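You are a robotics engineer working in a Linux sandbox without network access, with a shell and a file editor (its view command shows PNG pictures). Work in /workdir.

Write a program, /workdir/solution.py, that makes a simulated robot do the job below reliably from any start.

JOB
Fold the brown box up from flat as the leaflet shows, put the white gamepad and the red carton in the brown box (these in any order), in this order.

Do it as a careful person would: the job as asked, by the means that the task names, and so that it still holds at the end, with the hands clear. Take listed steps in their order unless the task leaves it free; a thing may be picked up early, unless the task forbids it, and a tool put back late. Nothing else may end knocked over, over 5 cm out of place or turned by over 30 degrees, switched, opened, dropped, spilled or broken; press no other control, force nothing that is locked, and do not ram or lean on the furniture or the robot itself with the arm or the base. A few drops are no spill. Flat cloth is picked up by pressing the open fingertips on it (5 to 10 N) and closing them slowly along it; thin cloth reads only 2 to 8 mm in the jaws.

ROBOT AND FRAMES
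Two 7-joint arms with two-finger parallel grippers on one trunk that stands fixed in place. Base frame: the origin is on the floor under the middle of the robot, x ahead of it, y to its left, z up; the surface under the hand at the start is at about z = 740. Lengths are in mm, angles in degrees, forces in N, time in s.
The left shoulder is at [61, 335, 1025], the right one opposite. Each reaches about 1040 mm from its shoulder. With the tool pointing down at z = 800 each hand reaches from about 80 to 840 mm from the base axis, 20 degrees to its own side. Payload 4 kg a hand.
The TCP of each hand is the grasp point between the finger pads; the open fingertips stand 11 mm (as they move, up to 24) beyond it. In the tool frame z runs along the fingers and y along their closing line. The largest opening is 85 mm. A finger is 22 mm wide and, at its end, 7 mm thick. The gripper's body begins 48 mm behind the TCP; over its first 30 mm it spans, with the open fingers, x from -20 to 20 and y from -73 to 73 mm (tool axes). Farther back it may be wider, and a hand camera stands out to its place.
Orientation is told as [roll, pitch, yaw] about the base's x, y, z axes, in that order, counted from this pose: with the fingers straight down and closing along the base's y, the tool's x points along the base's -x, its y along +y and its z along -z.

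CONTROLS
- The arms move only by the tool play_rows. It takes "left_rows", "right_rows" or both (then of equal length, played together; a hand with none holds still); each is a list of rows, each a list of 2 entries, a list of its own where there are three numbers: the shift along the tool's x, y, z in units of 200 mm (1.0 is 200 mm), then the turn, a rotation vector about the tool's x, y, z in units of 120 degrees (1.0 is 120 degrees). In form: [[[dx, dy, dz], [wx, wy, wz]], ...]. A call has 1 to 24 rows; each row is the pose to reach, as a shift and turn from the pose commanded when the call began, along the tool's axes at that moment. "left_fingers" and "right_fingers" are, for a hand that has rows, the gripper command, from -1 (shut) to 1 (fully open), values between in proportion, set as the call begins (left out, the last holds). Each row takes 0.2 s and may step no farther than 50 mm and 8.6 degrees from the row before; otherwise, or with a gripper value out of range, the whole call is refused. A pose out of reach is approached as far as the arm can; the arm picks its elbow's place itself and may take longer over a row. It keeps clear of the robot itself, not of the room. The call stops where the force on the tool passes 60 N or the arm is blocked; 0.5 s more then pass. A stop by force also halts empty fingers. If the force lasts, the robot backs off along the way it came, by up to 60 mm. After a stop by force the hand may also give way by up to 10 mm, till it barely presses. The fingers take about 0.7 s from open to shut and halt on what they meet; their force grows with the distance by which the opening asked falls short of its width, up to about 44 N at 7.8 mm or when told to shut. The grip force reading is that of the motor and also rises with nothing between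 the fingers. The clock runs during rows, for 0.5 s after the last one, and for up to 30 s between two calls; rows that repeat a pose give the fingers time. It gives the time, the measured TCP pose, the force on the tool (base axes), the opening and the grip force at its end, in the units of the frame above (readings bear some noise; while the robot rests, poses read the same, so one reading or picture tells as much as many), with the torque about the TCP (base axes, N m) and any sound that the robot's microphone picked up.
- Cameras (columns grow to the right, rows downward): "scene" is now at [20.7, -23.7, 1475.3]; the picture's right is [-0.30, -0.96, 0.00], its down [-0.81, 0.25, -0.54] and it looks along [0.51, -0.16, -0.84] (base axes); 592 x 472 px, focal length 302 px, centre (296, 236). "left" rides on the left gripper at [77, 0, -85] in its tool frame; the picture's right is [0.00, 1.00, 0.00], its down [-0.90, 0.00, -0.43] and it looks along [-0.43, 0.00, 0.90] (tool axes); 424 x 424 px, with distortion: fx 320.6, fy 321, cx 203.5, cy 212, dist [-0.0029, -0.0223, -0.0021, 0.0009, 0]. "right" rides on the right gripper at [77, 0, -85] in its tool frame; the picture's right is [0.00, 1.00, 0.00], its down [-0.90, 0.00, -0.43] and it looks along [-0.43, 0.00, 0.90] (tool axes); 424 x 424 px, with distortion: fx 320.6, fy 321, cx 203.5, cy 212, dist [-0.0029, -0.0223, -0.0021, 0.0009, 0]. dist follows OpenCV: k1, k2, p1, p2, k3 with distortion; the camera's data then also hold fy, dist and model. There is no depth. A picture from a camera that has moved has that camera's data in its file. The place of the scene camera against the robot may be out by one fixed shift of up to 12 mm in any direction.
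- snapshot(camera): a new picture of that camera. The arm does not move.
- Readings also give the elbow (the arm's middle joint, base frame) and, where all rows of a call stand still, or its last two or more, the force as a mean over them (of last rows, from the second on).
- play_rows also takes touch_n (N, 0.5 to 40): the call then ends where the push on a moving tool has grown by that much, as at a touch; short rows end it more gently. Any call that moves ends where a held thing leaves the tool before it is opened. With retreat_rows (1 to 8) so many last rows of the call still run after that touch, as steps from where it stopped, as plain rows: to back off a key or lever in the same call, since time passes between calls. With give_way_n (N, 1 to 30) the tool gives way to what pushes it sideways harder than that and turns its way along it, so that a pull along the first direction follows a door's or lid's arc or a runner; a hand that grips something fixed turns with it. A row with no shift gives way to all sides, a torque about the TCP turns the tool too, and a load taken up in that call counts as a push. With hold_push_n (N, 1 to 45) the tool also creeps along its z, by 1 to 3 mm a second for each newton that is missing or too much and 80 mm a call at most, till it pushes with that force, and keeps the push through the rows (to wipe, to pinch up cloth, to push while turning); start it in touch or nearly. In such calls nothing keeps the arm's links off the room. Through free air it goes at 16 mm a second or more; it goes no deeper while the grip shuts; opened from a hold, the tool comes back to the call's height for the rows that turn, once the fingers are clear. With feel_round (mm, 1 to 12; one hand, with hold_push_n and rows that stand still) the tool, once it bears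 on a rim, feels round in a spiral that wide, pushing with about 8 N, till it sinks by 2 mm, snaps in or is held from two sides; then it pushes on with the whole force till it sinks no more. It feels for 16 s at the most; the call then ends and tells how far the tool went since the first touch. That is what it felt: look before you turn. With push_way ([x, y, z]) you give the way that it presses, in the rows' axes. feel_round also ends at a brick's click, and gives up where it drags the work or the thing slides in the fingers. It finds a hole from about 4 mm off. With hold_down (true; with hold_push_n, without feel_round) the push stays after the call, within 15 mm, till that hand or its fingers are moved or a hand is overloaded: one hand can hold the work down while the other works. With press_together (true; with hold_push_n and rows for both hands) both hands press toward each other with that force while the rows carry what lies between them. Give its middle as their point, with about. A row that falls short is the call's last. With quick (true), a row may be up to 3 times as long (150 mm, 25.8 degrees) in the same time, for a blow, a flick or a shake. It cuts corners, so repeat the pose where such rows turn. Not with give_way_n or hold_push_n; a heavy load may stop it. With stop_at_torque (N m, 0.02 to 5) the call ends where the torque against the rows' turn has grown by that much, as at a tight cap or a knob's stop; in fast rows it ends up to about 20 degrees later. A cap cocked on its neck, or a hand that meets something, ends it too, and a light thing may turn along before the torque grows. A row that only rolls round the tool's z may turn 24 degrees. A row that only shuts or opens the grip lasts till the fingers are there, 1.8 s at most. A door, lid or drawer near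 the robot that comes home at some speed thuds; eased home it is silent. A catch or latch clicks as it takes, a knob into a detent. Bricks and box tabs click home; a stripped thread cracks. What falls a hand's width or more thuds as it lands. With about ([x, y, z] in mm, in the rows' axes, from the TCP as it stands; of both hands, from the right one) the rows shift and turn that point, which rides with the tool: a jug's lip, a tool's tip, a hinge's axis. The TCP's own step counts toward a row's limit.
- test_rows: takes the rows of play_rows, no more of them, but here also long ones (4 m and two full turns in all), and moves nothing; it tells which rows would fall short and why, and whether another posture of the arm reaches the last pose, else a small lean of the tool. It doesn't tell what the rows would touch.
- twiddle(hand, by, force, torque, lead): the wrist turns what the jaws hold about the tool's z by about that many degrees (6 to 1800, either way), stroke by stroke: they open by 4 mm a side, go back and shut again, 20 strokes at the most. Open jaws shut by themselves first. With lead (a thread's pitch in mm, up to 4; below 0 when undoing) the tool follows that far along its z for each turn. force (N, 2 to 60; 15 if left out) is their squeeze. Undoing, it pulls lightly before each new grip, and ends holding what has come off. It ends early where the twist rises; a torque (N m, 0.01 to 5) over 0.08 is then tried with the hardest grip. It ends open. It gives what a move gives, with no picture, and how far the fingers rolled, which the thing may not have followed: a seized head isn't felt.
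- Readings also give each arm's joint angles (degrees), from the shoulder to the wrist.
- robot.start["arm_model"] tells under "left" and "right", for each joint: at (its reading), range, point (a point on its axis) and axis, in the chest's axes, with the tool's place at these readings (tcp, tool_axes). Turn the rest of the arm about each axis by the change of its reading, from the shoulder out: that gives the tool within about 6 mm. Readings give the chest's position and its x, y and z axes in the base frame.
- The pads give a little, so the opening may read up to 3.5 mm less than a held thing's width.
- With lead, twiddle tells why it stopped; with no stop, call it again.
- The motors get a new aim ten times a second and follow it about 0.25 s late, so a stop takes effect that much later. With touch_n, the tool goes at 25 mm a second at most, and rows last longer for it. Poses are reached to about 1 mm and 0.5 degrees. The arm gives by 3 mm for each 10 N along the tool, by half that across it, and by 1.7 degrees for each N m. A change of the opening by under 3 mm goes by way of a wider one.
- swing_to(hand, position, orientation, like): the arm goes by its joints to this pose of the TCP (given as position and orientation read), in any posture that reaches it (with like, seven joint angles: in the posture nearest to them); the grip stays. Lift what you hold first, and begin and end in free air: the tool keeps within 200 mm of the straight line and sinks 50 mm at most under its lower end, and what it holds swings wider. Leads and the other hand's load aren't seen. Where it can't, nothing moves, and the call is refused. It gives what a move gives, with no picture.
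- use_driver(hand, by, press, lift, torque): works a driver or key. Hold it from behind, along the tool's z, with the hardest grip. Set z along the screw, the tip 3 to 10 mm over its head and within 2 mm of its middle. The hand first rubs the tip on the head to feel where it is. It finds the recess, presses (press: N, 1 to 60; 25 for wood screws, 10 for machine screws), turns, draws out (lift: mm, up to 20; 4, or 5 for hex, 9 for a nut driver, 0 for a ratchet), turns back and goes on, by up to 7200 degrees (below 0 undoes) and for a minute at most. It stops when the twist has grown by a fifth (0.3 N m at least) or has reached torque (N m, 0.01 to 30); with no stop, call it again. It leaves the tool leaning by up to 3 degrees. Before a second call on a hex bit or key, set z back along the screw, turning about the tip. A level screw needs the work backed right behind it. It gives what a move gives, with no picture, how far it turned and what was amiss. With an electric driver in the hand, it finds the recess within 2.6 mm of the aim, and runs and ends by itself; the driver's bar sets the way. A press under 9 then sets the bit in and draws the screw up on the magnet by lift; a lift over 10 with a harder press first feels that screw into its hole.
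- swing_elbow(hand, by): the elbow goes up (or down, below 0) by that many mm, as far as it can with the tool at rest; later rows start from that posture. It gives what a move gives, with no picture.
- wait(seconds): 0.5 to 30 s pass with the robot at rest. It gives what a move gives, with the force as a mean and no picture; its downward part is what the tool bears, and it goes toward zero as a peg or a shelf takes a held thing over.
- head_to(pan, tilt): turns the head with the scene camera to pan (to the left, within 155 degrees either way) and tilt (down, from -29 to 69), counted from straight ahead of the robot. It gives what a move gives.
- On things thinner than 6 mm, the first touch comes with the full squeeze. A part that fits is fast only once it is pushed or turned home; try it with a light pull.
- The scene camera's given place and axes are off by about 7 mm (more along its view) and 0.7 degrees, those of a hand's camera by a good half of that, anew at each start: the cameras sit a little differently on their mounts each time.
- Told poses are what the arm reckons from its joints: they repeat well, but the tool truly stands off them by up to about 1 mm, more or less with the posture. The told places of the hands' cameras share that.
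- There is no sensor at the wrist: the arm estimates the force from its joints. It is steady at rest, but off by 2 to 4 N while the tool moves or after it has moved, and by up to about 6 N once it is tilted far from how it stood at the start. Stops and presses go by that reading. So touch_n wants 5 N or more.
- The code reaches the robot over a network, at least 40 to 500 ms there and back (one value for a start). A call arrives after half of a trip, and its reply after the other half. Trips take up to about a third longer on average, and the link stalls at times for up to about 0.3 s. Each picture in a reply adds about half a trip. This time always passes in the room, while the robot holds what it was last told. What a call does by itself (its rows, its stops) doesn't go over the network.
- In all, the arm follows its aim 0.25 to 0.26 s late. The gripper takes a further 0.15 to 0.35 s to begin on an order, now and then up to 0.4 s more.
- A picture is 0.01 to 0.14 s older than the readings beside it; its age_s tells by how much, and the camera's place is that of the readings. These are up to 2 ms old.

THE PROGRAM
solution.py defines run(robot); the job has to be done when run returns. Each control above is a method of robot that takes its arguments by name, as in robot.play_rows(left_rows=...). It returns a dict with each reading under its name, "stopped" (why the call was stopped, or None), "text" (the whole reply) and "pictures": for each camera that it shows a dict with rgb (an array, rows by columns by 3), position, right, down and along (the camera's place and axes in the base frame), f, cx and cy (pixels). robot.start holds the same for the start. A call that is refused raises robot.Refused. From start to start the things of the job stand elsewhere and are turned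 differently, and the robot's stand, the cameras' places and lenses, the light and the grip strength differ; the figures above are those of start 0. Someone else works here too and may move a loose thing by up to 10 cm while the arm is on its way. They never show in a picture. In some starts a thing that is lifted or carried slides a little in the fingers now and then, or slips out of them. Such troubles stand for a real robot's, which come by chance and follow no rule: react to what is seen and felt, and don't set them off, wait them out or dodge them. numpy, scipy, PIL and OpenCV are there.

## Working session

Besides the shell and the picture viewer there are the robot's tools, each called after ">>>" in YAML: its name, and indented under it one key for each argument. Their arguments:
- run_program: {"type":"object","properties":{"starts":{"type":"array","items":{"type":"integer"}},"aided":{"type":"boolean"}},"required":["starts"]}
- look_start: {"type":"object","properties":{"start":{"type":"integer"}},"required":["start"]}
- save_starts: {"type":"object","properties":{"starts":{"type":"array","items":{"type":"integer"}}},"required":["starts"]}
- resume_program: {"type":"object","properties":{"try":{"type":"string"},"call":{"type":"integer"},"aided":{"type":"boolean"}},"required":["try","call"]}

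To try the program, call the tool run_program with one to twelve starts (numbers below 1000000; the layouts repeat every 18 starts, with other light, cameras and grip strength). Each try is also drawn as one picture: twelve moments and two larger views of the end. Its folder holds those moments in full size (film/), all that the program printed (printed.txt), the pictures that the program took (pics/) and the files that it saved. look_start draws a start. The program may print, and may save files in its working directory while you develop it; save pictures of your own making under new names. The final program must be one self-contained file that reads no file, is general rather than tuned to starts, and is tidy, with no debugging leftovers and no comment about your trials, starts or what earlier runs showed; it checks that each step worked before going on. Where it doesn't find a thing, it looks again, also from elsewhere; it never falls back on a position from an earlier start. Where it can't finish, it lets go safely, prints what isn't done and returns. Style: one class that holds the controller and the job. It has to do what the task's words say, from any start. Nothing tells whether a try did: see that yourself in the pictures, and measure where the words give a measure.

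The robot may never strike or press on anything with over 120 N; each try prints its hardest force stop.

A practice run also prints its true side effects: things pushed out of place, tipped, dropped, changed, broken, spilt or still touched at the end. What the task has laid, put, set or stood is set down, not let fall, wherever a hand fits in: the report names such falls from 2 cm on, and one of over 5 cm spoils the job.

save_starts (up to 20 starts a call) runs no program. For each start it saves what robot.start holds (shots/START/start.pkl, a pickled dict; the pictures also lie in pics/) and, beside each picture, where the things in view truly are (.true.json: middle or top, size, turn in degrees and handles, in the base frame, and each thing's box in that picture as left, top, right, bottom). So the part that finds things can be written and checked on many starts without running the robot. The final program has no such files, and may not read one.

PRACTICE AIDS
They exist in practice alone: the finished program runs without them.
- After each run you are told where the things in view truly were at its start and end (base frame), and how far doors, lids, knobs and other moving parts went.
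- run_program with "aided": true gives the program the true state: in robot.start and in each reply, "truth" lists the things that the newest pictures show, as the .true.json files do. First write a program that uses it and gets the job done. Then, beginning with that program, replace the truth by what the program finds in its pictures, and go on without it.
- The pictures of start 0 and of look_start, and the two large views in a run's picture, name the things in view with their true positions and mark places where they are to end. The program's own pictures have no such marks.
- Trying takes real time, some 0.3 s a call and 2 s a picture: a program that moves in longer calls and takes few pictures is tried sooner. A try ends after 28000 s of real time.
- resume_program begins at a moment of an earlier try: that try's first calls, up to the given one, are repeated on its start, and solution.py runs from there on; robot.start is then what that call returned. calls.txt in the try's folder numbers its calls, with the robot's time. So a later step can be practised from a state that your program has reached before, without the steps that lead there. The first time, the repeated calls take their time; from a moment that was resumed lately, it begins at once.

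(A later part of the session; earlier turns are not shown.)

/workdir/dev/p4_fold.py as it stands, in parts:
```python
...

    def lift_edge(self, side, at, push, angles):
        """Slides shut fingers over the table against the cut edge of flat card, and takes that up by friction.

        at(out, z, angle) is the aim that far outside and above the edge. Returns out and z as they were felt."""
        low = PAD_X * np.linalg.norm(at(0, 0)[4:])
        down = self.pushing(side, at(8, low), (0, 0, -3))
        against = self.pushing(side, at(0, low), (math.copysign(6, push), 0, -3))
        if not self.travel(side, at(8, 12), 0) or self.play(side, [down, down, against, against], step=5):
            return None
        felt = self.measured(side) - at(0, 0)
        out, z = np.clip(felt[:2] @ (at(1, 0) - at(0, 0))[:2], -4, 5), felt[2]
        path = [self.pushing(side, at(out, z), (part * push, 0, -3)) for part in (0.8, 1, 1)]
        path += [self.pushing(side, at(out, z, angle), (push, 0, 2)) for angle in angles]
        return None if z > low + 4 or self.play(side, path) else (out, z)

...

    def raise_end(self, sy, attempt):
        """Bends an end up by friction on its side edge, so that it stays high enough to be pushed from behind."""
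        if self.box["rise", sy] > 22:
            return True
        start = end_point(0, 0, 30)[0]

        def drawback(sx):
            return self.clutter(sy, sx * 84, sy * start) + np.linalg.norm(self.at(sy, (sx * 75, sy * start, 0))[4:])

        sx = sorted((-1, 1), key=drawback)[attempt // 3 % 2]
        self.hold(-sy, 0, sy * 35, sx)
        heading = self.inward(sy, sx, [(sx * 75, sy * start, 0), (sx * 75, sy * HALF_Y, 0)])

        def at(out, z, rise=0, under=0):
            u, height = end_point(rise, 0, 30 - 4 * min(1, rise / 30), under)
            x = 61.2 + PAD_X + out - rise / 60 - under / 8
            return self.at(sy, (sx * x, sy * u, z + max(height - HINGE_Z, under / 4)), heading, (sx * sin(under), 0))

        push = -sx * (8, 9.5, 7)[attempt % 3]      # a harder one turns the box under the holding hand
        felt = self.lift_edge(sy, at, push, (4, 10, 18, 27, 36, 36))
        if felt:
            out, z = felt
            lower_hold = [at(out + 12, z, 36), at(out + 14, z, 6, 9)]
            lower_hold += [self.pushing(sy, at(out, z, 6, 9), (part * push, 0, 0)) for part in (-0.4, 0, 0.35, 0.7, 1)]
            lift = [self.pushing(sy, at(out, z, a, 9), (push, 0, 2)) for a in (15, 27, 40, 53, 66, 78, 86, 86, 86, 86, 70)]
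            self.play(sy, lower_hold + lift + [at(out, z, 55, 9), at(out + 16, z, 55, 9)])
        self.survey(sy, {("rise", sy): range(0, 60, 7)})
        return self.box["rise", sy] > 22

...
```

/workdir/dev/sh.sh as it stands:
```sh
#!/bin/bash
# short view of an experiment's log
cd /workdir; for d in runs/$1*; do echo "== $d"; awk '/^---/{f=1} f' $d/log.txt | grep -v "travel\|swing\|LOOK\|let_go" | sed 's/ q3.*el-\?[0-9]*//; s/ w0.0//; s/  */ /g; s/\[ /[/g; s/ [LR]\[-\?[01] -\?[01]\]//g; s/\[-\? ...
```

>>> run_program:
  starts: [54,62,45,68,51]
  aided: true

```text
start 54: the program ran to its end; ended at 142 s after 66 calls; force stops 0; side effects: return box is still touched; picture: runs/040_start54/film.png
truly, at the start (base frame, mm): brown box middle [477.0, -23.0, 741.0], turned 73.0 degrees; white gamepad middle [464.0, -344.0, 752.0], turned 137.0 degrees; brown box inside top [473.0, -22.0, 743.0], turned 73.0 degrees; red carton middle [598.0, -240.0, 755.0], turned -177.0 degrees; brown box back wall middle [383.0, 5.0, 741.0], turned to 0.0 degrees (shut 90.0, open 0.0); brown box right outer wall middle [517.0, 111.0, 741.0], turned to 0.0 degrees (shut 90.0, open 0.0); brown box right back ear middle [423.0, 134.0, 741.0], turned to 0.0 degrees (shut 90.0, open 0.0); brown box front wall middle [571.0, -51.0, 741.0], turned to 0.0 degrees (shut 90.0, open 0.0); brown box right wall top middle [527.0, 145.0, 741.0], turned to 0.0 degrees (shut 90.0, open 0.0); brown box right front ear middle [608.0, 79.0, 741.0], turned to 0.0 degrees (shut 90.0, open 0.0); brown box right inner wall middle [537.0, 178.0, 741.0], turned to 0.0 degrees (shut 90.0, open 0.0); brown box left outer wall middle [437.0, -157.0, 741.0], turned to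 0.0 degrees (shut 90.0, open 0.0); brown box left back ear middle [346.0, -124.0, 741.0], turned to 0.0 degrees (shut 90.0, open 0.0); brown box left front ear middle [531.0, -180.0, 741.0], turned to 0.0 degrees (shut 90.0, open 0.0); brown box left wall top middle [427.0, -190.0, 741.0], turned to 0.0 degrees (shut 90.0, open 0.0); brown box left inner wall middle [417.0, -223.0, 741.0], turned to 0.0 degrees (shut 90.0, open 0.0)
truly, at the end (base frame, mm): brown box middle [476.0, -22.0, 741.0], turned 73.0 degrees; white gamepad middle [464.0, -344.0, 752.0], turned 137.0 degrees; brown box inside top [473.0, -21.0, 743.0], turned 73.0 degrees; red carton middle [598.0, -240.0, 755.0], turned -177.0 degrees; brown box front wall middle [571.0, -50.0, 741.0], turned to 0.0 degrees (shut 90.0, open 0.0); brown box right outer wall middle [514.0, 105.0, 761.0], turned to 37.7 degrees (shut 90.0, open 0.0); brown box right front ear middle [608.0, 79.0, 742.0], turned to 0.0 degrees (shut 90.0, open 0.0); brown box back wall middle [384.0, 5.0, 752.0], turned to 20.2 degrees (shut 90.0, open 0.0); brown box right wall top middle [522.0, 132.0, 782.0], turned to 1.2 degrees (shut 90.0, open 0.0); brown box right inner wall middle [530.0, 157.0, 804.0], turned to 1.2 degrees (shut 90.0, open 0.0); brown box right back ear middle [424.0, 134.0, 751.0], turned to -1.4 degrees (shut 90.0, open 0.0); brown box left outer wall middle [438.0, -150.0, 761.0], turned to 37.8 degrees (shut 90.0, open 0.0); brown box left front ear middle [531.0, -179.0, 742.0], turned to 0.0 degrees (shut 90.0, open 0.0); brown box left wall top middle [431.0, -177.0, 782.0], turned to 1.2 degrees (shut 90.0, open 0.0); brown box left inner wall middle [423.0, -202.0, 804.0], turned to 1.2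 degrees (shut 90.0, open 0.0); brown box left back ear middle [347.0, -125.0, 751.0], turned to -1.4 degrees (shut 90.0, open 0.0)
truly, parts that move: brown box back wall turns from 90 (shut) to 0 (open) degrees: 0 at the start, 0 to 49.2 on the way, 20.2 at the end; brown box right outer wall turns from 90 (shut) to 0 (open) degrees: 0 at the start, 0 to 83.1 on the way, 37.7 at the end; brown box right back ear turns from 90 (shut) to 0 (open) degrees: 0 at the start, -1.4 to 0 on the way, -1.4 at the end; brown box front wall turns from 90 (shut) to 0 (open) degrees: 0 at the start, 0 to 0 on the way, 0 at the end; brown box right wall top turns from 90 (shut) to 0 (open) degrees: 0 at the start, 0 to 4 on the way, 1.2 at the end; brown box right front ear turns from 90 (shut) to 0 (open) degrees: 0 at the start, 0 to 0 on the way, 0 at the end; brown box right inner wall turns from 90 (shut) to 0 (open) degrees: 0 at the start, 0 to 3 on the way, 1.2 at the end; brown box left outer wall turns from 90 (shut) to 0 (open) degrees: 0 at the start, 0 to 82.8 on the way, 37.8 at the end

start 62: the program ran to its end; ended at 148 s after 69 calls; force stops 0; side effects: return box is still touched; picture: runs/040_start62/film.png
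truly, at the start (base frame, mm): brown box middle [415.0, 8.0, 741.0], turned -83.0 degrees; white gamepad middle [442.0, -353.0, 752.0], turned -59.0 degrees; brown box inside top [418.0, 9.0, 743.0], turned -83.0 degrees; red carton middle [545.0, -376.0, 755.0], turned -76.0 degrees; brown box front wall middle [317.0, -3.0, 741.0], turned to 0.0 degrees (shut 90.0, open 0.0); brown box back wall middle [512.0, 20.0, 741.0], turned to 0.0 degrees (shut 90.0, open 0.0); brown box right outer wall middle [431.0, -131.0, 741.0], turned to 0.0 degrees (shut 90.0, open 0.0); brown box right front ear middle [335.0, -137.0, 741.0], turned to 0.0 degrees (shut 90.0, open 0.0); brown box left outer wall middle [398.0, 147.0, 741.0], turned to 0.0 degrees (shut 90.0, open 0.0); brown box left front ear middle [302.0, 131.0, 741.0], turned to 0.0 degrees (shut 90.0, open 0.0); brown box right wall top middle [436.0, -165.0, 741.0], turned to 0.0 degrees (shut 90.0, open 0.0); brown box left wall top middle [393.0, 182.0, 741.0], turned to 0.0 degrees (shut 90.0, open 0.0); brown box right back ear middle [527.0, -114.0, 741.0], turned to 0.0 degrees (shut 90.0, open 0.0); brown box left back ear middle [494.0, 154.0, 741.0], turned to 0.0 degrees (shut 90.0, open 0.0); brown box right inner wall middle [440.0, -199.0, 741.0], turned to 0.0 degrees (shut 90.0, open 0.0); brown box left inner wall middle [389.0, 216.0, 741.0], turned to 0.0 degrees (shut 90.0, open 0.0)
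truly, at the end (base frame, mm): brown box middle [414.0, 8.0, 741.0], turned -83.0 degrees; white gamepad middle [442.0, -353.0, 752.0], turned -59.0 degrees; brown box inside top [418.0, 9.0, 743.0], turned -83.0 degrees; red carton middle [545.0, -376.0, 755.0], turned -76.0 degrees; brown box back wall middle [512.0, 19.0, 741.0], turned to 0.0 degrees (shut 90.0, open 0.0); brown box right outer wall middle [429.0, -124.0, 761.0], turned to 37.9 degrees (shut 90.0, open 0.0); brown box right back ear middle [525.0, -115.0, 742.0], turned to 0.0 degrees (shut 90.0, open 0.0); brown box right wall top middle [432.0, -152.0, 782.0], turned to 1.2 degrees (shut 90.0, open 0.0); brown box front wall middle [318.0, -3.0, 752.0], turned to 19.9 degrees (shut 90.0, open 0.0); brown box right inner wall middle [435.0, -178.0, 805.0], turned to 1.2 degrees (shut 90.0, open 0.0); brown box right front ear middle [335.0, -137.0, 751.0], turned to -1.3 degrees (shut 90.0, open 0.0); brown box left outer wall middle [399.0, 140.0, 761.0], turned to 38.2 degrees (shut 90.0, open 0.0); brown box left back ear middle [495.0, 153.0, 742.0], turned to 0.0 degrees (shut 90.0, open 0.0); brown box left inner wall middle [393.0, 194.0, 805.0], turned to 1.2 degrees (shut 90.0, open 0.0); brown box left wall top middle [396.0, 168.0, 783.0], turned to 1.1 degrees (shut 90.0, open 0.0); brown box left front ear middle [304.0, 131.0, 751.0], turned to -1.3 degrees (shut 90.0, open 0.0)
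truly, parts that move: brown box front wall turns from 90 (shut) to 0 (open) degrees: 0 at the start, 0 to 48.1 on the way, 19.9 at the end; brown box back wall turns from 90 (shut) to 0 (open) degrees: 0 at the start, 0 to 0 on the way, 0 at the end; brown box right outer wall turns from 90 (shut) to 0 (open) degrees: 0 at the start, 0 to 82.6 on the way, 37.9 at the end; brown box right front ear turns from 90 (shut) to 0 (open) degrees: 0 at the start, -1.3 to 0 on the way, -1.3 at the end; brown box left outer wall turns from 90 (shut) to 0 (open) degrees: 0 at the start, 0 to 84 on the way, 38.2 at the end; brown box left front ear turns from 90 (shut) to 0 (open) degrees: 0 at the start, -1.3 to 0 on the way, -1.3 at the end; brown box right wall top turns from 90 (shut) to 0 (open) degrees: 0 at the start, 0 to 4.2 on the way, 1.2 at the end; brown box left wall top turns from 90 (shut) to 0 (open) degrees: 0 at the start, 0 to 4.1 on the way, 1.1 at the end

start 45: the program ran to its end; ended at 164 s after 67 calls; force stops 0; side effects: return box is still touched; picture: runs/040_start45/film.png
truly, at the start (base frame, mm): brown box middle [637.0, -93.0, 741.0], turned 108.0 degrees; white gamepad middle [572.0, -384.0, 752.0], turned -7.0 degrees; brown box inside top [633.0, -94.0, 743.0], turned 108.0 degrees; red carton middle [711.0, -428.0, 755.0], turned -27.0 degrees; brown box right back ear middle [504.0, 6.0, 741.0], turned to 0.0 degrees (shut 90.0, open 0.0); brown box left back ear middle [585.0, -251.0, 741.0], turned to 0.0 degrees (shut 90.0, open 0.0); brown box right inner wall middle [574.0, 106.0, 741.0], turned to 0.0 degrees (shut 90.0, open 0.0); brown box right wall top middle [585.0, 74.0, 741.0], turned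 to 0.0 degrees (shut 90.0, open 0.0); brown box right outer wall middle [595.0, 40.0, 741.0], turned to 0.0 degrees (shut 90.0, open 0.0); brown box back wall middle [544.0, -123.0, 741.0], turned to 0.0 degrees (shut 90.0, open 0.0); red tube cap middle [505.0, 241.0, 750.0], turned 90.0 degrees; brown box left inner wall middle [700.0, -293.0, 741.0], turned to 0.0 degrees (shut 90.0, open 0.0); brown box left wall top middle [690.0, -260.0, 741.0], turned to 0.0 degrees (shut 90.0, open 0.0); brown box left outer wall middle [679.0, -227.0, 741.0], turned to 0.0 degrees (shut 90.0, open 0.0); swab tube middle [505.0, 304.0, 780.0], turned -90.0 degrees; brown box right front ear middle [689.0, 64.0, 741.0], turned to 0.0 degrees (shut 90.0, open 0.0)
truly, at the end (base frame, mm): brown box middle [639.0, -92.0, 741.0], turned 108.0 degrees; white gamepad middle [572.0, -384.0, 752.0], turned -7.0 degrees; brown box inside top [635.0, -93.0, 743.0], turned 108.0 degrees; red carton middle [711.0, -428.0, 755.0], turned -27.0 degrees; brown box front wall middle [732.0, -61.0, 742.0], turned to 0.7 degrees (shut 90.0, open 0.0); brown box right outer wall middle [598.0, 35.0, 761.0], turned to 39.0 degrees (shut 90.0, open 0.0); brown box right front ear middle [689.0, 66.0, 742.0], turned to 0.4 degrees (shut 90.0, open 0.0); brown box back wall middle [546.0, -122.0, 742.0], turned to 0.4 degrees (shut 90.0, open 0.0); brown box right wall top middle [590.0, 60.0, 783.0], turned to 0.9 degrees (shut 90.0, open 0.0); brown box right inner wall middle [582.0, 85.0, 806.0], turned to 1.0 degrees (shut 90.0, open 0.0); brown box left outer wall middle [680.0, -219.0, 761.0], turned to 37.6 degrees (shut 90.0, open 0.0); brown box right back ear middle [505.0, 7.0,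 742.0], turned to 0.0 degrees (shut 90.0, open 0.0); brown box left front ear middle [773.0, -190.0, 742.0], turned to 0.3 degrees (shut 90.0, open 0.0); brown box left wall top middle [689.0, -245.0, 782.0], turned to 0.8 degrees (shut 90.0, open 0.0); brown box left inner wall middle [697.0, -270.0, 804.0], turned to 1.0 degrees (shut 90.0, open 0.0); brown box left back ear middle [589.0, -250.0, 742.0], turned to 0.0 degrees (shut 90.0, open 0.0)
truly, parts that move: brown box right back ear turns from 90 (shut) to 0 (open) degrees: 0 at the start, 0 to 0 on the way, 0 at the end; brown box left back ear turns from 90 (shut) to 0 (open) degrees: 0 at the start, 0 to 0 on the way, 0 at the end; brown box right inner wall turns from 90 (shut) to 0 (open) degrees: 0 at the start, 0 to 2.4 on the way, 1 at the end; brown box right wall top turns from 90 (shut) to 0 (open) degrees: 0 at the start, 0 to 3.5 on the way, 0.9 at the end; brown box right outer wall turns from 90 (shut) to 0 (open) degrees: 0 at the start, 0 to 84.2 on the way, 39 at the end; brown box back wall turns from 90 (shut) to 0 (open) degrees: 0 at the start, 0 to 0.4 on the way, 0.4 at the end; brown box left inner wall turns from 90 (shut) to 0 (open) degrees: 0 at the start, 0 to 3.8 on the way, 1 at the end; brown box left wall top turns from 90 (shut) to 0 (open) degrees: 0 at the start, 0 to 4.7 on the way, 0.8 at the end

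start 68: the program ran to its end; ended at 181 s after 68 calls; force stops 1, the hardest at 60 N; side effects: return box is still touched; picture: runs/040_start68/film.png
truly, at the start (base frame, mm): brown box middle [576.0, 47.0, 741.0], turned 71.0 degrees; white gamepad middle [655.0, -265.0, 752.0], turned 9.0 degrees; brown box inside top [572.0, 49.0, 743.0], turned 71.0 degrees; red carton middle [656.0, -377.0, 755.0], turned 15.0 degrees; brown box left inner wall middle [508.0, -151.0, 741.0], turned to 0.0 degrees (shut 90.0, open 0.0); brown box left wall top middle [520.0, -118.0, 741.0], turned to 0.0 degrees (shut 90.0, open 0.0); brown box left outer wall middle [531.0, -85.0, 741.0], turned to 0.0 degrees (shut 90.0, open 0.0); brown box back wall middle [483.0, 79.0, 741.0], turned to 0.0 degrees (shut 90.0, open 0.0); brown box left front ear middle [624.0, -111.0, 741.0], turned to 0.0 degrees (shut 90.0, open 0.0); brown box left back ear middle [441.0, -49.0, 741.0], turned to 0.0 degrees (shut 90.0, open 0.0); brown box right back ear middle [528.0, 206.0, 741.0], turned to 0.0 degrees (shut 90.0, open 0.0); brown box right outer wall middle [621.0, 180.0, 741.0], turned to 0.0 degrees (shut 90.0, open 0.0); red tube cap middle [505.0, 291.0, 750.0], turned 90.0 degrees; brown box front wall middle [669.0, 16.0, 741.0], turned to 0.0 degrees (shut 90.0, open 0.0); brown box right wall top middle [632.0, 213.0, 741.0], turned to 0.0 degrees (shut 90.0, open 0.0); swab tube middle [505.0, 354.0, 780.0], turned -90.0 degrees
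truly, at the end (base frame, mm): brown box middle [584.0, 45.0, 741.0], turned 71.0 degrees; white gamepad middle [655.0, -265.0, 752.0], turned 9.0 degrees; brown box inside top [580.0, 46.0, 743.0], turned 71.0 degrees; red carton middle [656.0, -377.0, 755.0], turned 15.0 degrees; brown box front wall middle [677.0, 13.0, 742.0], turned to 0.7 degrees (shut 90.0, open 0.0); brown box left outer wall middle [541.0, -82.0, 761.0], turned to 37.6 degrees (shut 90.0, open 0.0); brown box left front ear middle [632.0, -114.0, 742.0], turned to 0.0 degrees (shut 90.0, open 0.0); brown box left wall top middle [532.0, -108.0, 782.0], turned to 0.9 degrees (shut 90.0, open 0.0); brown box back wall middle [491.0, 76.0, 742.0], turned to 0.0 degrees (shut 90.0, open 0.0); brown box left inner wall middle [524.0, -133.0, 804.0], turned to 1.0 degrees (shut 90.0, open 0.0); brown box left back ear middle [449.0, -52.0, 742.0], turned to 0.0 degrees (shut 90.0, open 0.0); brown box right outer wall middle [626.0, 171.0, 761.0], turned to 37.1 degrees (shut 90.0, open 0.0); brown box right front ear middle [718.0, 141.0, 742.0], turned to 0.2 degrees (shut 90.0, open 0.0); brown box right wall top middle [635.0, 197.0, 782.0], turned to 0.8 degrees (shut 90.0, open 0.0); brown box right inner wall middle [644.0, 223.0, 803.0], turned to 0.9 degrees (shut 90.0, open 0.0); brown box right back ear middle [535.0, 203.0, 742.0], turned to 0.0 degrees (shut 90.0, open 0.0)
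truly, parts that move: brown box left inner wall turns from 90 (shut) to 0 (open) degrees: 0 at the start, 0 to 2.9 on the way, 1 at the end; brown box left wall top turns from 90 (shut) to 0 (open) degrees: 0 at the start, 0 to 3.9 on the way, 0.9 at the end; brown box left outer wall turns from 90 (shut) to 0 (open) degrees: 0 at the start, 0 to 83.2 on the way, 37.6 at the end; brown box back wall turns from 90 (shut) to 0 (open) degrees: 0 at the start, 0 to 0.1 on the way, 0 at the end; brown box left front ear turns from 90 (shut) to 0 (open) degrees: 0 at the start, 0 to 0 on the way, 0 at the end; brown box left back ear turns from 90 (shut) to 0 (open) degrees: 0 at the start, 0 to 0 on the way, 0 at the end; brown box right back ear turns from 90 (shut) to 0 (open) degrees: 0 at the start, 0 to 0 on the way, 0 at the end; brown box right outer wall turns from 90 (shut) to 0 (open) degrees: 0 at the start, 0 to 82.7 on the way, 37.1 at the end

start 51: the program ran to its end; ended at 173 s after 68 calls; force stops 1, the hardest at 60 N; side effects: return box is still touched; picture: runs/040_start51/film.png
truly, at the start (base frame, mm): brown box middle [576.0, -56.0, 741.0], turned -129.0 degrees; white gamepad middle [632.0, -408.0, 752.0], turned -125.0 degrees; brown box inside top [579.0, -58.0, 743.0], turned -129.0 degrees; red carton middle [702.0, -245.0, 755.0], turned 85.0 degrees; brown box left front ear middle [586.0, 110.0, 741.0], turned to 0.0 degrees (shut 90.0, open 0.0); brown box front wall middle [500.0, 6.0, 741.0], turned to 0.0 degrees (shut 90.0, open 0.0); brown box left outer wall middle [664.0, 53.0, 741.0], turned to 0.0 degrees (shut 90.0, open 0.0); brown box left wall top middle [686.0, 80.0, 741.0], turned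 to 0.0 degrees (shut 90.0, open 0.0); red tube cap middle [455.0, 241.0, 750.0], turned 90.0 degrees; brown box left inner wall middle [708.0, 107.0, 741.0], turned to 0.0 degrees (shut 90.0, open 0.0); swab tube middle [455.0, 304.0, 780.0], turned -90.0 degrees; brown box right inner wall middle [444.0, -218.0, 741.0], turned to 0.0 degrees (shut 90.0, open 0.0); brown box right front ear middle [416.0, -99.0, 741.0], turned to 0.0 degrees (shut 90.0, open 0.0); brown box left back ear middle [736.0, -12.0, 741.0], turned to 0.0 degrees (shut 90.0, open 0.0); brown box right back ear middle [566.0, -221.0, 741.0], turned to 0.0 degrees (shut 90.0, open 0.0); brown box back wall middle [652.0, -117.0, 741.0], turned to 0.0 degrees (shut 90.0, open 0.0)
truly, at the end (base frame, mm): brown box middle [583.0, -58.0, 741.0], turned -130.0 degrees; white gamepad middle [632.0, -408.0, 752.0], turned -125.0 degrees; brown box inside top [586.0, -61.0, 743.0], turned -130.0 degrees; red carton middle [702.0, -245.0, 755.0], turned 85.0 degrees; brown box back wall middle [658.0, -122.0, 742.0], turned to 0.7 degrees (shut 90.0, open 0.0); brown box right outer wall middle [496.0, -160.0, 761.0], turned to 37.3 degrees (shut 90.0, open 0.0); brown box right back ear middle [569.0, -224.0, 742.0], turned to 0.4 degrees (shut 90.0, open 0.0); brown box right wall top middle [479.0, -181.0, 782.0], turned to 0.9 degrees (shut 90.0, open 0.0); brown box front wall middle [508.0, 5.0, 743.0], turned to 2.1 degrees (shut 90.0, open 0.0); brown box right inner wall middle [461.0, -202.0, 804.0], turned to 1.0 degrees (shut 90.0, open 0.0); brown box right front ear middle [422.0, -99.0, 743.0], turned to 0.0 degrees (shut 90.0, open 0.0); brown box left outer wall middle [669.0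, 43.0, 761.0], turned to 37.1 degrees (shut 90.0, open 0.0); brown box left back ear middle [744.0, -18.0, 742.0], turned to 0.5 degrees (shut 90.0, open 0.0); brown box left wall top middle [687.0, 65.0, 782.0], turned to 0.8 degrees (shut 90.0, open 0.0); brown box left inner wall middle [705.0, 85.0, 803.0], turned to 0.9 degrees (shut 90.0, open 0.0); brown box left front ear middle [596.0, 107.0, 743.0], turned to 0.0 degrees (shut 90.0, open 0.0)
truly, parts that move: brown box left front ear turns from 90 (shut) to 0 (open) degrees: 0 at the start, 0 to 0 on the way, 0 at the end; brown box front wall turns from 90 (shut) to 0 (open) degrees: 0 at the start, 0 to 2.1 on the way, 2.1 at the end; brown box left outer wall turns from 90 (shut) to 0 (open) degrees: 0 at the start, 0 to 82.6 on the way, 37.1 at the end; brown box left wall top turns from 90 (shut) to 0 (open) degrees: 0 at the start, 0 to 4.2 on the way, 0.8 at the end; brown box left inner wall turns from 90 (shut) to 0 (open) degrees: 0 at the start, 0 to 3.2 on the way, 0.9 at the end; brown box right inner wall turns from 90 (shut) to 0 (open) degrees: 0 at the start, 0 to 3 on the way, 1 at the end; brown box right front ear turns from 90 (shut) to 0 (open) degrees: 0 at the start, 0 to 0 on the way, 0 at the end; brown box left back ear turns from 90 (shut) to 0 (open) degrees: 0 at the start, 0 to 0.5 on the way, 0.5 at the end
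```

```bash
cd /workdir; n=$(ls runs | tail -1 | cut -c1-3); echo $n; dev/sh.sh $n | sed 's/lift_edge/le/; s/raise_end/re/; s/F0 N0 //' | cut -c1-120
```

```text
040
== runs/040_start45
---
58 press r [-0. 34.9 4.4] e31.4 F[6.4 2.1 35.6] [0.5 2.3 0. ]
68 le l [-70.8 208.4 -0.3] e3.1 F[-5.4 1.2 6. ] [0.9 -1. 0.1]
71 le l [-70.3 188. 55.9] e7.8 F[-10.9 3.2 2.4] L[34 3 2] [0.9 -1. -0.9]
71 holder r [0.4 31.6 4.4] e31.4 F[6.2 2.6 36.1] L[34 3 2] [0.9 -1. -0.9]
75 re l [-65.7 124.8 94.5] e5.4 F[-6.7 0.8 0.2] L[84 4 2] [0.9 -1. -0.9]
77 re l [-84.5 170. 73. ] e0.6 F[0.3 -0.1 1. ] L[40 1 1] [0.9 -1. -0.9]
104 press l [-0.1 -35.7 4.8] e31.8 F[6.6 -0.9 27.5] L[40 1 1] [1.3 -0.1 -0.6]
117 le r [-74.7 -207.4 -0.5] e6.2 F[-8.4 1. 3.7] L[40 1 1] [0.2 3.7 -0.7]
120 le r [-73.3 -187.2 56.9] e6.3 F[-6.7 0.6 -1.4] L[40 1 1] R[34 3 2] [0.2 3.7 0.3]
120 holder l [-0.7 -32. 4.8] e31.6 F[6.7 -1.2 27.5] L[40 1 1] R[34 3 2] [0.2 3.7 0.3]
124 re r [-68.4 -124.1 95.6] e3.4 F[-2.2 0.8 -2.3] L[40 1 1] R[81 5 4] [0.2 3.7 0.3]
126 re r [-88.4 -170. 73. ] e0.6 F[0.8 4.1 -2.3] L[40 1 1] R[39 1 1] [0.2 3.7 0.3]
146 press l [35.6 21.8 3.1] e30.4 F[7.2 -2.2 26.1] L[40 1 1] R[38 1 1] [-0.3 3.3 -0.1]
155 le r [-139.7 10.1 -0.5] e4.8 F[-8. 0.9 4.7] L[40 1 1] R[38 1 1] [0.5 3.1 -0.1]
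158 le r [-104.9 9.7 45.3] e0.9 F[0.1 2.4 0.1] F1 N0 L[39 1 1] R[38 1 1] [4.6 2.8 -0.1]
158 holder l [36.6 22.6 2.8] e30.2 F[7.7 -0.4 26.7] F1 N0 L[39 1 1] R[38 1 1] [4.6 2.8 -0.1]
== runs/040_start51
---
51 press r [0.2 35. 3.8] e30.9 F[5.9 -1.7 35.7] [0.4 0.1 0.1]
60 le l [-72.9 207. 0.1] e4.4 F[-8.7 0.6 2.2] [0. -0.8 0. ]
62 le l [-72.6 187.1 57.6] e7.2 F[-9. 3. -0.2] L[35 3 1] [0. -0.8 0. ]
62 holder r [0.5 33.4 3.8] e30.9 F[6.2 -1.4 35.3] L[35 3 1] [0. -0.8 0. ]
66 re l [-67.8 124.6 96. ] e4.6 F[-4. 2.1 -1.5] L[83 4 3] [0. -0.8 0. ]
68 re l [-87. 170.6 73.4] e0.1 F[0. 0.9 0.1] L[39 1 1] [0. -0.8 0. ]
92 press l [0.5 -35. 4.4] e28.0 F[-7.2 0.4 36.1] L[39 1 1] [0.3 0.2 0.3]
114 le r [73. -208.6 -0.9] e6.1 F[7.7 -0.3 1.1] L[39 1 1] [1. 2. 0.2]
116 le r [72.5 -188.5 56. ] e6.8 F[8. -4. 0.] L[39 1 1] R[34 3 2] [1. 2. 0.2]
116 holder l [0.9 -32.4 4.4] e28.1 F[-7.3 0.6 35.1] L[39 1 1] R[34 3 2] [1. 2. 0.2]
120 re r [67.9 -125.1 93.5] e4.3 F[4.2 -3.1 -0.6] L[39 1 1] R[83 4 3] [1. 2. -0.8]
122 re r [86.4 -170.7 72.2] e0.6 F[-2.8 0.7 -0.7] L[39 1 1] R[39 1 1] [1. 2. -0.8]
156 press r [33.9 -22.1 1.7] e27.7 F[2.1 -1.1 35.7] L[39 1 1] R[39 1 1] [0.3 1.5 -0.6]
167 le l [-140. -10.4 -0.1] e5.0 F[-8.4 1.6 2.9] L[39 1 1] R[39 1 1] [0.3 -0.7 -0.5]
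169 le l [-134.1 -8.8 19.6] e0.0 F[0.7 0.2 -0.4] F1 N2 L[37 1 1] R[38 1 1] [6.7 -0.6 -0.5] !stopped in row 7 (right hand
169 holder r [35.2 -23.4 4.4] e30.7 F[-1.2 -2. 1.4] w8.3 F1 N2 L[37 1 1] R[38 1 1] [6.7 -0.6 -0.5] !stopped in row 7 (ri
== runs/040_start54
---
49 press r [-0.1 34.5 4.9] e29.7 F[4.7 -2.6 40.4] [0.3 0.5 -0.4]
57 le l [-72.9 207.7 0.1] e5.3 F[-6.4 0.7 3.2] [0.5 -1. -0.4]
59 le l [-72.7 187.4 56.7] e8.1 F[-10.3 3.3 0.8] L[35 3 1] [0.5 -1. -0.4]
59 holder r [0. 33.1 4.9] e29.7 F[5.1 -2.9 40.1] L[35 3 1] [0.5 -1. -0.4]
63 re l [-67.8 124.4 95.3] e5.1 F[-5.6 1.3 -2.8] L[83 4 3] [0.2 0. -0.4]
65 re l [-87.4 170.8 73.8] e0.7 F[0.6 0.3 1.1] L[39 1 1] [0.2 0. -0.4]
87 press l [-0. -35.3 4.7] e31.4 F[4.4 1.1 37.1] L[39 1 1] [0.6 -0.4 -0.2]
98 le r [-73.5 -207.9 -0.2] e5.7 F[-7.2 0.5 3.3] L[39 1 1] [0.9 1.4 -0.4]
101 le r [-73.5 -187. 56.5] e7.6 F[-8. -3.7 0.6] L[39 1 1] R[34 3 2] [0.9 1.4 -0.4]
101 holder l [0. -33.5 4.7] e31.3 F[3.8 0.8 36.2] L[39 1 1] R[34 3 2] [0.9 1.4 -0.4]
104 re r [-68. -123.9 95.5] e3.6 F[-4.1 -1.4 0.1] L[39 1 1] R[83 4 3] [0.9 1.4 -0.4]
106 re r [-87.9 -170.8 73.4] e0.6 F[1.6 -0.2 -0.3] L[39 1 1] R[39 1 1] [0.9 1.4 -0.4]
124 press l [35.6 22.4 3. ] e30.4 F[8.9 -0.4 35.4] L[39 1 1] R[39 1 1] [1.1 0.9 -0.5]
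133 le r [-140.1 9.6 0. ] e5.6 F[-7.2 -0.4 4.7] L[39 1 1] R[39 1 1] [1. 0.9 -0.5]
135 le r [-118.9 9.6 47.8] e14.8 F[-20.2 -3.8 16.4] F0 N49 L[38 1 1] R[38 1 1] [1. 0.9 -0.5]
135 holder l [35.2 22.3 3. ] e30.2 F[9.2 -1.5 35. ] F0 N49 L[38 1 1] R[38 1 1] [1. 0.9 -0.5]
== runs/040_start62
---
48 press r [0.6 34.5 4.2] e28.4 F[5.8 -1.1 38.6] [1.5 1.1 0.2]
58 le l [-71.4 207.3 -0.1] e3.9 F[-6.5 -1.8 3.7] [1.7 -0.2 0.2]
60 le l [-71.3 186.8 56.2] e7.9 F[-8.5 2.1 -0.4] L[35 3 2] [1.7 -0.2 0.2]
60 holder r [0.9 33.3 4.2] e28.5 F[6.1 -1.6 39.4] L[35 3 2] [1.7 -0.2 0.2]
64 re l [-65.9 123.6 95.3] e3.7 F[-4.4 0.3 -1.9] L[84 4 3] [1.8 0.8 -0.8]
66 re l [-85.9 170.6 73.3] e0.5 F[0.3 -0.4 -1.8] L[40 1 1] [1.8 0.8 -0.8]
 POSTURE [55.3 5.1 12.3 117.7 16.2 42.3 -47.6] [-4.4 0.1 -5.1 -0. 1. 0.1 -1.1]
86 press l [0.1 -35. 5.4] e28.4 F[5.2 0.4 40.1] L[39 1 1] [1.5 0.1 -0.2]
99 le r [-71.1 -207.5 -0.2] e4.0 F[-4.6 -0.3 0.8] L[39 1 1] [2.1 2.2 -0.3]
102 le r [-71. -187.5 56.3] e8.5 F[-8.6 -4.9 0. ] L[39 1 1] R[33 4 2] [2.1 2.2 -0.3]
102 holder l [0.5 -32.9 5.4] e28.4 F[4.9 0.5 40.5] L[39 1 1] R[33 4 2] [2.1 2.2 -0.3]
106 re r [-65.8 -124.7 95.1] e4.9 F[-5.8 -1.5 -2.5] L[39 1 1] R[83 4 3] [2.1 2.2 0.7]
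107 re r [-85.2 -170.6 73.1] e0.1 F[1.4 -1.7 0.2] L[39 1 1] R[39 1 1] [2.1 2.2 0.7]
 POSTURE [61.4 4.9 12.3 118. 21.1 47.7 -68.8] [-5.4 -0.1 -5.9 0. 0.7 -0. -0.9]
128 press r [35. -21.8 2.5] e26.8 F[9.7 3.8 38.5] L[39 1 1] R[39 1 1] [0.8 2.2 0.4]
139 le l [-138.6 -9.6 0.3] e3.9 F[-5.9 -0. 2.2] L[39 1 1] R[39 1 1] [1.1 0.8 0.6]
142 le l [-118.4 -9.7 47.2] e14.3 F[-20.5 4.4 14.6] F0 N48 L[39 1 1] R[38 1 1] [1.1 0.8 0.6]
142 holder r [35. -23.2 2.5] e26.6 F[9.6 2.5 38.3] F0 N48 L[39 1 1] R[38 1 1] [1.1 0.8 0.6]
== runs/040_start68
---
50 press r [-0.2 35.3 4.8] e31.8 F[-8.5 -2.2 37.9] [2.1 0.3 -0.1]
66 le l [73.9 208.3 -0.1] e7.6 F[10.6 1.4 2. ] [3. -0.9 0.9]
68 le l [73.5 188.3 57.4] e5.6 F[6.6 3.3 0.7] L[33 4 3] [3. -0.9 0.9]
68 holder r [0.4 33.5 4.7] e31.6 F[-9.2 -2.5 39.3] L[33 4 3] [3. -0.9 0.9]
72 re l [70.7 125.1 92.6] e4.3 F[7.5 3. -4.3] L[83 2 1] [3. -0.9 0.9]
74 re l [87.7 171.6 73.5] e1.1 F[-0.5 0.8 1.6] L[39 1 1] [3. -0.9 0.9]
104 press l [0.1 -35.3 4.3] e25.7 F[-8.2 -0.3 39.9] L[38 1 1] [2.2 -0. 0.2]
126 le r [75.3 -208.5 -0.2] e9.0 F[10.8 -1.4 2.5] L[38 1 1] [2.7 2.2 0. ]
128 le r [75.2 -188.4 56.5] e7.6 F[8.6 -6.3 1.9] L[38 1 1] R[33 4 2] [2.7 2.2 0. ]
128 holder l [0.3 -33.2 4.3] e25.8 F[-8.1 -0.2 38.8] L[38 1 1] R[33 4 2] [2.7 2.2 0. ]
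132 re r [70.1 -124.5 94.4] e4.2 F[6.1 -6.5 -0.2] L[38 1 1] R[83 4 3] [2.7 2.2 0. ]
133 re r [88.8 -171.2 73.4] e0.9 F[-0.1 -1.5 0.8] L[38 1 1] R[39 1 1] [2.7 2.2 0. ]
165 press r [34.9 -21.6 2.7] e29.9 F[5.9 -2.7 31.7] L[38 1 1] R[39 1 1] [1.9 1.4 0.2]
176 le l [-138.4 -9.7 -0.3] e3.7 F[-7.7 0.2 2.9] L[38 1 1] R[39 1 1] [1.8 -0.3 0.4]
178 le l [-132.4 -9.1 14.7] e0.0 F[0.2 0.1 1.3] F1 N0 L[37 1 1] R[38 1 1] [7.5 -1.5 -0.6] !stopped in row 7 (right hand)
178 holder r [37.1 -21.5 6.5] e34.6 F[-2.5 -1.8 5.1] w14.0 F1 N0 L[37 1 1] R[38 1 1] [7.5 -1.5 -0.6] !stopped in row 7 (
```

```bash
cd /workdir; ls dev; wc -l dev/p?_*.py; ls runs | tail -3; cat dev/p0_head.py
```

```text
aid.py
base.py
ed.py
exp.py
kin.py
lk.py
mk.sh
mock.py
mont.py
old
p0_head.py
p1_vision.py
p2_move.py
p3_look.py
p4_fold.py
p5_items.py
pin.py
rect.py
run_final.py
run_fold.py
sh.sh
sum.sh
t1.py
v029
v030
v039
x1.py
x2.py
x3.py
x4.py
  149 dev/p0_head.py
  208 dev/p1_vision.py
  162 dev/p2_move.py
   72 dev/p3_look.py
  261 dev/p4_fold.py
  156 dev/p5_items.py
 1008 total
040_start54
040_start62
040_start68
"""Fold the flat brown box up, then put the white gamepad and the red carton into it.

Box frame: the origin is on the table under the middle of the base, x runs across the box (away
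from the robot) and y along it (to the left). A side is +1 or -1: sx picks a long wall, sy picks
an end of the box, and also the hand on that side (+1 is the left one).

Each long wall has an ear at either end. Each end is an outer wall, a narrow strip and an inner
wall: it rises, rolls over the two ears and locks with its tabs in the base.

An aim is a hand's pose as six numbers: the place of the shut fingertips, the heading of the hand
camera (degrees from straight ahead) and the level part of the unit vector from tips to wrist.
"""
import math

import cv2
import numpy as np
from scipy.optimize import least_squares
from scipy.spatial.transform import Rotation

LEFT, RIGHT = SIDES = (1, -1)
HANDS = {LEFT: "left", RIGHT: "right"}
CORNERS = ((1, 1), (1, -1), (-1, -1), (-1, 1))
UP = np.array([0, 0, 1.0, 0, 0, 0])

TABLE = 740.0
TIP = 24.2                  # shut fingertips beyond the TCP
PAD_X, PAD_Y = 11.0, 7.0    # half width and thickness of a fingertip

CARD = 2.5
HINGE_Z = 1.3
HALF_X, HALF_Y = 66.5, 108.3    # hinges of the long walls and of the ends
EAR_Y = 104.8                   # hinges of the ears
ROOM_Y = 100.0                  # half the inside length of the finished box
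WALL, OUTER, STRIP, INNER = 61.5, 63.0, 6.7, 58.5
EAR = ((2.5, 0), (2.5, 57.7), (6, 61.2), (43.5, 61.2), (56, 37.2), (59, 0))    # (up, out from the hinge)

GAMEPAD, CARTON = "white gamepad", "red carton"
SIZES = {GAMEPAD: (125.0, 52.0, 21.0), CARTON: (60.0, 34.0, 31.0)}


# -------------------------------------------------------------------- geometry

def cos(degrees):
    return math.cos(math.radians(degrees))


def sin(degrees):
    return math.sin(math.radians(degrees))


def turn(degrees):
    """Rotation about the vertical."""
    return np.array([[cos(degrees), -sin(degrees), 0], [sin(degrees), cos(degrees), 0], [0, 0, 1]])


def wrap(degrees, period=360.0):
    return (degrees + period / 2) % period - period / 2


def tilt(lean):
    """The least rotation that takes the vertical to the unit vector with this level part."""
    size = math.hypot(*lean)
    scale = math.asin(size) / size if size > 1e-9 else 1.0
    return Rotation.from_rotvec([-lean[1] * scale, lean[0] * scale, 0]).as_matrix()


def tool_pose(aim):
    """TCP position and tool axes of an aim."""
    axes = tilt(aim[4:]) @ turn(aim[3]) @ np.diag([1.0, -1.0, -1.0])
    return aim[:3] - TIP * axes[:, 2], axes


def joint_angles(arm, place, axes, ideal):
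    """Joint angles near the ideal ones with which an arm's tool has this pose (in the chest's frame)."""
    points, (low, high) = np.array(arm["point"]), np.transpose(arm["range"])

    def misses(angles):
        turns = Rotation.from_rotvec(arm["axis"] * (angles - arm["at"])[:, None], degrees=True).as_matrix()
        tcp, frame = arm["tcp"], np.transpose(arm["tool_axes"])
        for point, rotation in zip(points[::-1], turns[::-1]):
            tcp, frame = point + rotation @ (tcp - point), rotation @ frame
        return np.r_[tcp - place, 300 * (frame - axes).ravel(), (angles - ideal) * [0, 0, 0.03, 0, 0.01, 0, 0]]

    low, high = low + 2, high - 2
    return least_squares(misses, np.clip(ideal, low, high), bounds=(low, high), max_nfev=40).x


def shortfall(width):
    """How far the fingertips at this opening stay behind the shut ones."""
    return TIP + 33 - math.sqrt(57.5 ** 2 - (width / 2 - 5.5) ** 2)


def to_base(thing, points):
    """Points in the frame of a thing (x, y, yaw) that lies on the table, in the base frame."""
    return np.asarray(points, float) @ turn(thing["yaw"]).T + [thing["x"], thing["y"], TABLE]


def to_thing(thing, point):
    return (np.asarray(point[:3], float) - [thing["x"], thing["y"], TABLE]) @ turn(thing["yaw"])


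def moved(one, other):
    """About how far (mm) two poses of a thing are apart."""
    return math.hypot(one["x"] - other["x"], one["y"] - other["y"]) + abs(wrap(one["yaw"] - other["yaw"], 180))


def wall_point(sx, angle, up, y, inward=0.0):
    """A point on a long wall, or off its inner face, in the box frame."""
    return (sx * (HALF_X + up * cos(angle) + (HINGE_Z - inward) * sin(angle)), y,
            HINGE_Z + up * sin(angle) + (HINGE_Z + inward) * cos(angle))


def ear_outline(sx, sy, wall, angle):
    return [wall_point(sx, wall, up, sy * (EAR_Y + out * cos(angle)), out * sin(angle)) for up, out in EAR]


def end_point(rise, roll, along, off=0.0):
    """(distance from the box's middle, height) of a point on an end's inner wall, or off its back."""
    return (HALF_Y + OUTER * cos(rise) + STRIP * cos(rise + roll / 2)
            + along * cos(rise + roll) + off * sin(rise + roll),
            HINGE_Z + OUTER * sin(rise) + STRIP * sin(rise + roll / 2)
            + along * sin(rise + roll) - off * cos(rise + roll))


def box_panels(box):
    """The panels of the box, folded as far as its angles say, as polygons in the base frame."""
    panels = [[(sx * HALF_X, sy * HALF_Y, CARD) for sx, sy in CORNERS]]
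    for sx in SIDES:
        wall = box["wall", sx]
        panels.append([wall_point(sx, wall, WALL * (top > 0), sy * (EAR_Y + HINGE_Z)) for top, sy in CORNERS])
        panels += [ear_outline(sx, sy, wall, box["ear", sx, sy]) for sy in SIDES]
    for sy in SIDES:
        rise, roll = box["rise", sy], box["roll", sy]
        foot, top = (HALF_Y, HINGE_Z), end_point(rise, 0, -STRIP)
        bend, edge = end_point(rise, roll, 0), end_point(rise, roll, INNER)
        for lines in (((foot, HALF_X), (top, HALF_X)), ((top, 62.5), (bend, 62.5)), ((bend, 62.5), (edge, 60.0))):
            panels.append([(sx * half, sy * (u + HINGE_Z * sin(rise)), z + HINGE_Z)
                           for line, sx in CORNERS for (u, z), half in [lines[line > 0]]])
    return [to_base(box, panel) for panel in panels]


def block_panels(thing):
    """The top and the sides of a block-shaped thing."""
    length, breadth, height = thing["size"]
    foot = to_base(thing, [(sx * length / 2, sy * breadth / 2, 0) for sx, sy in CORNERS])
    top = foot + [0, 0, height]
    return [top] + [np.array([foot[k - 1], foot[k], top[k], top[k - 1]]) for k in range(4)]
```

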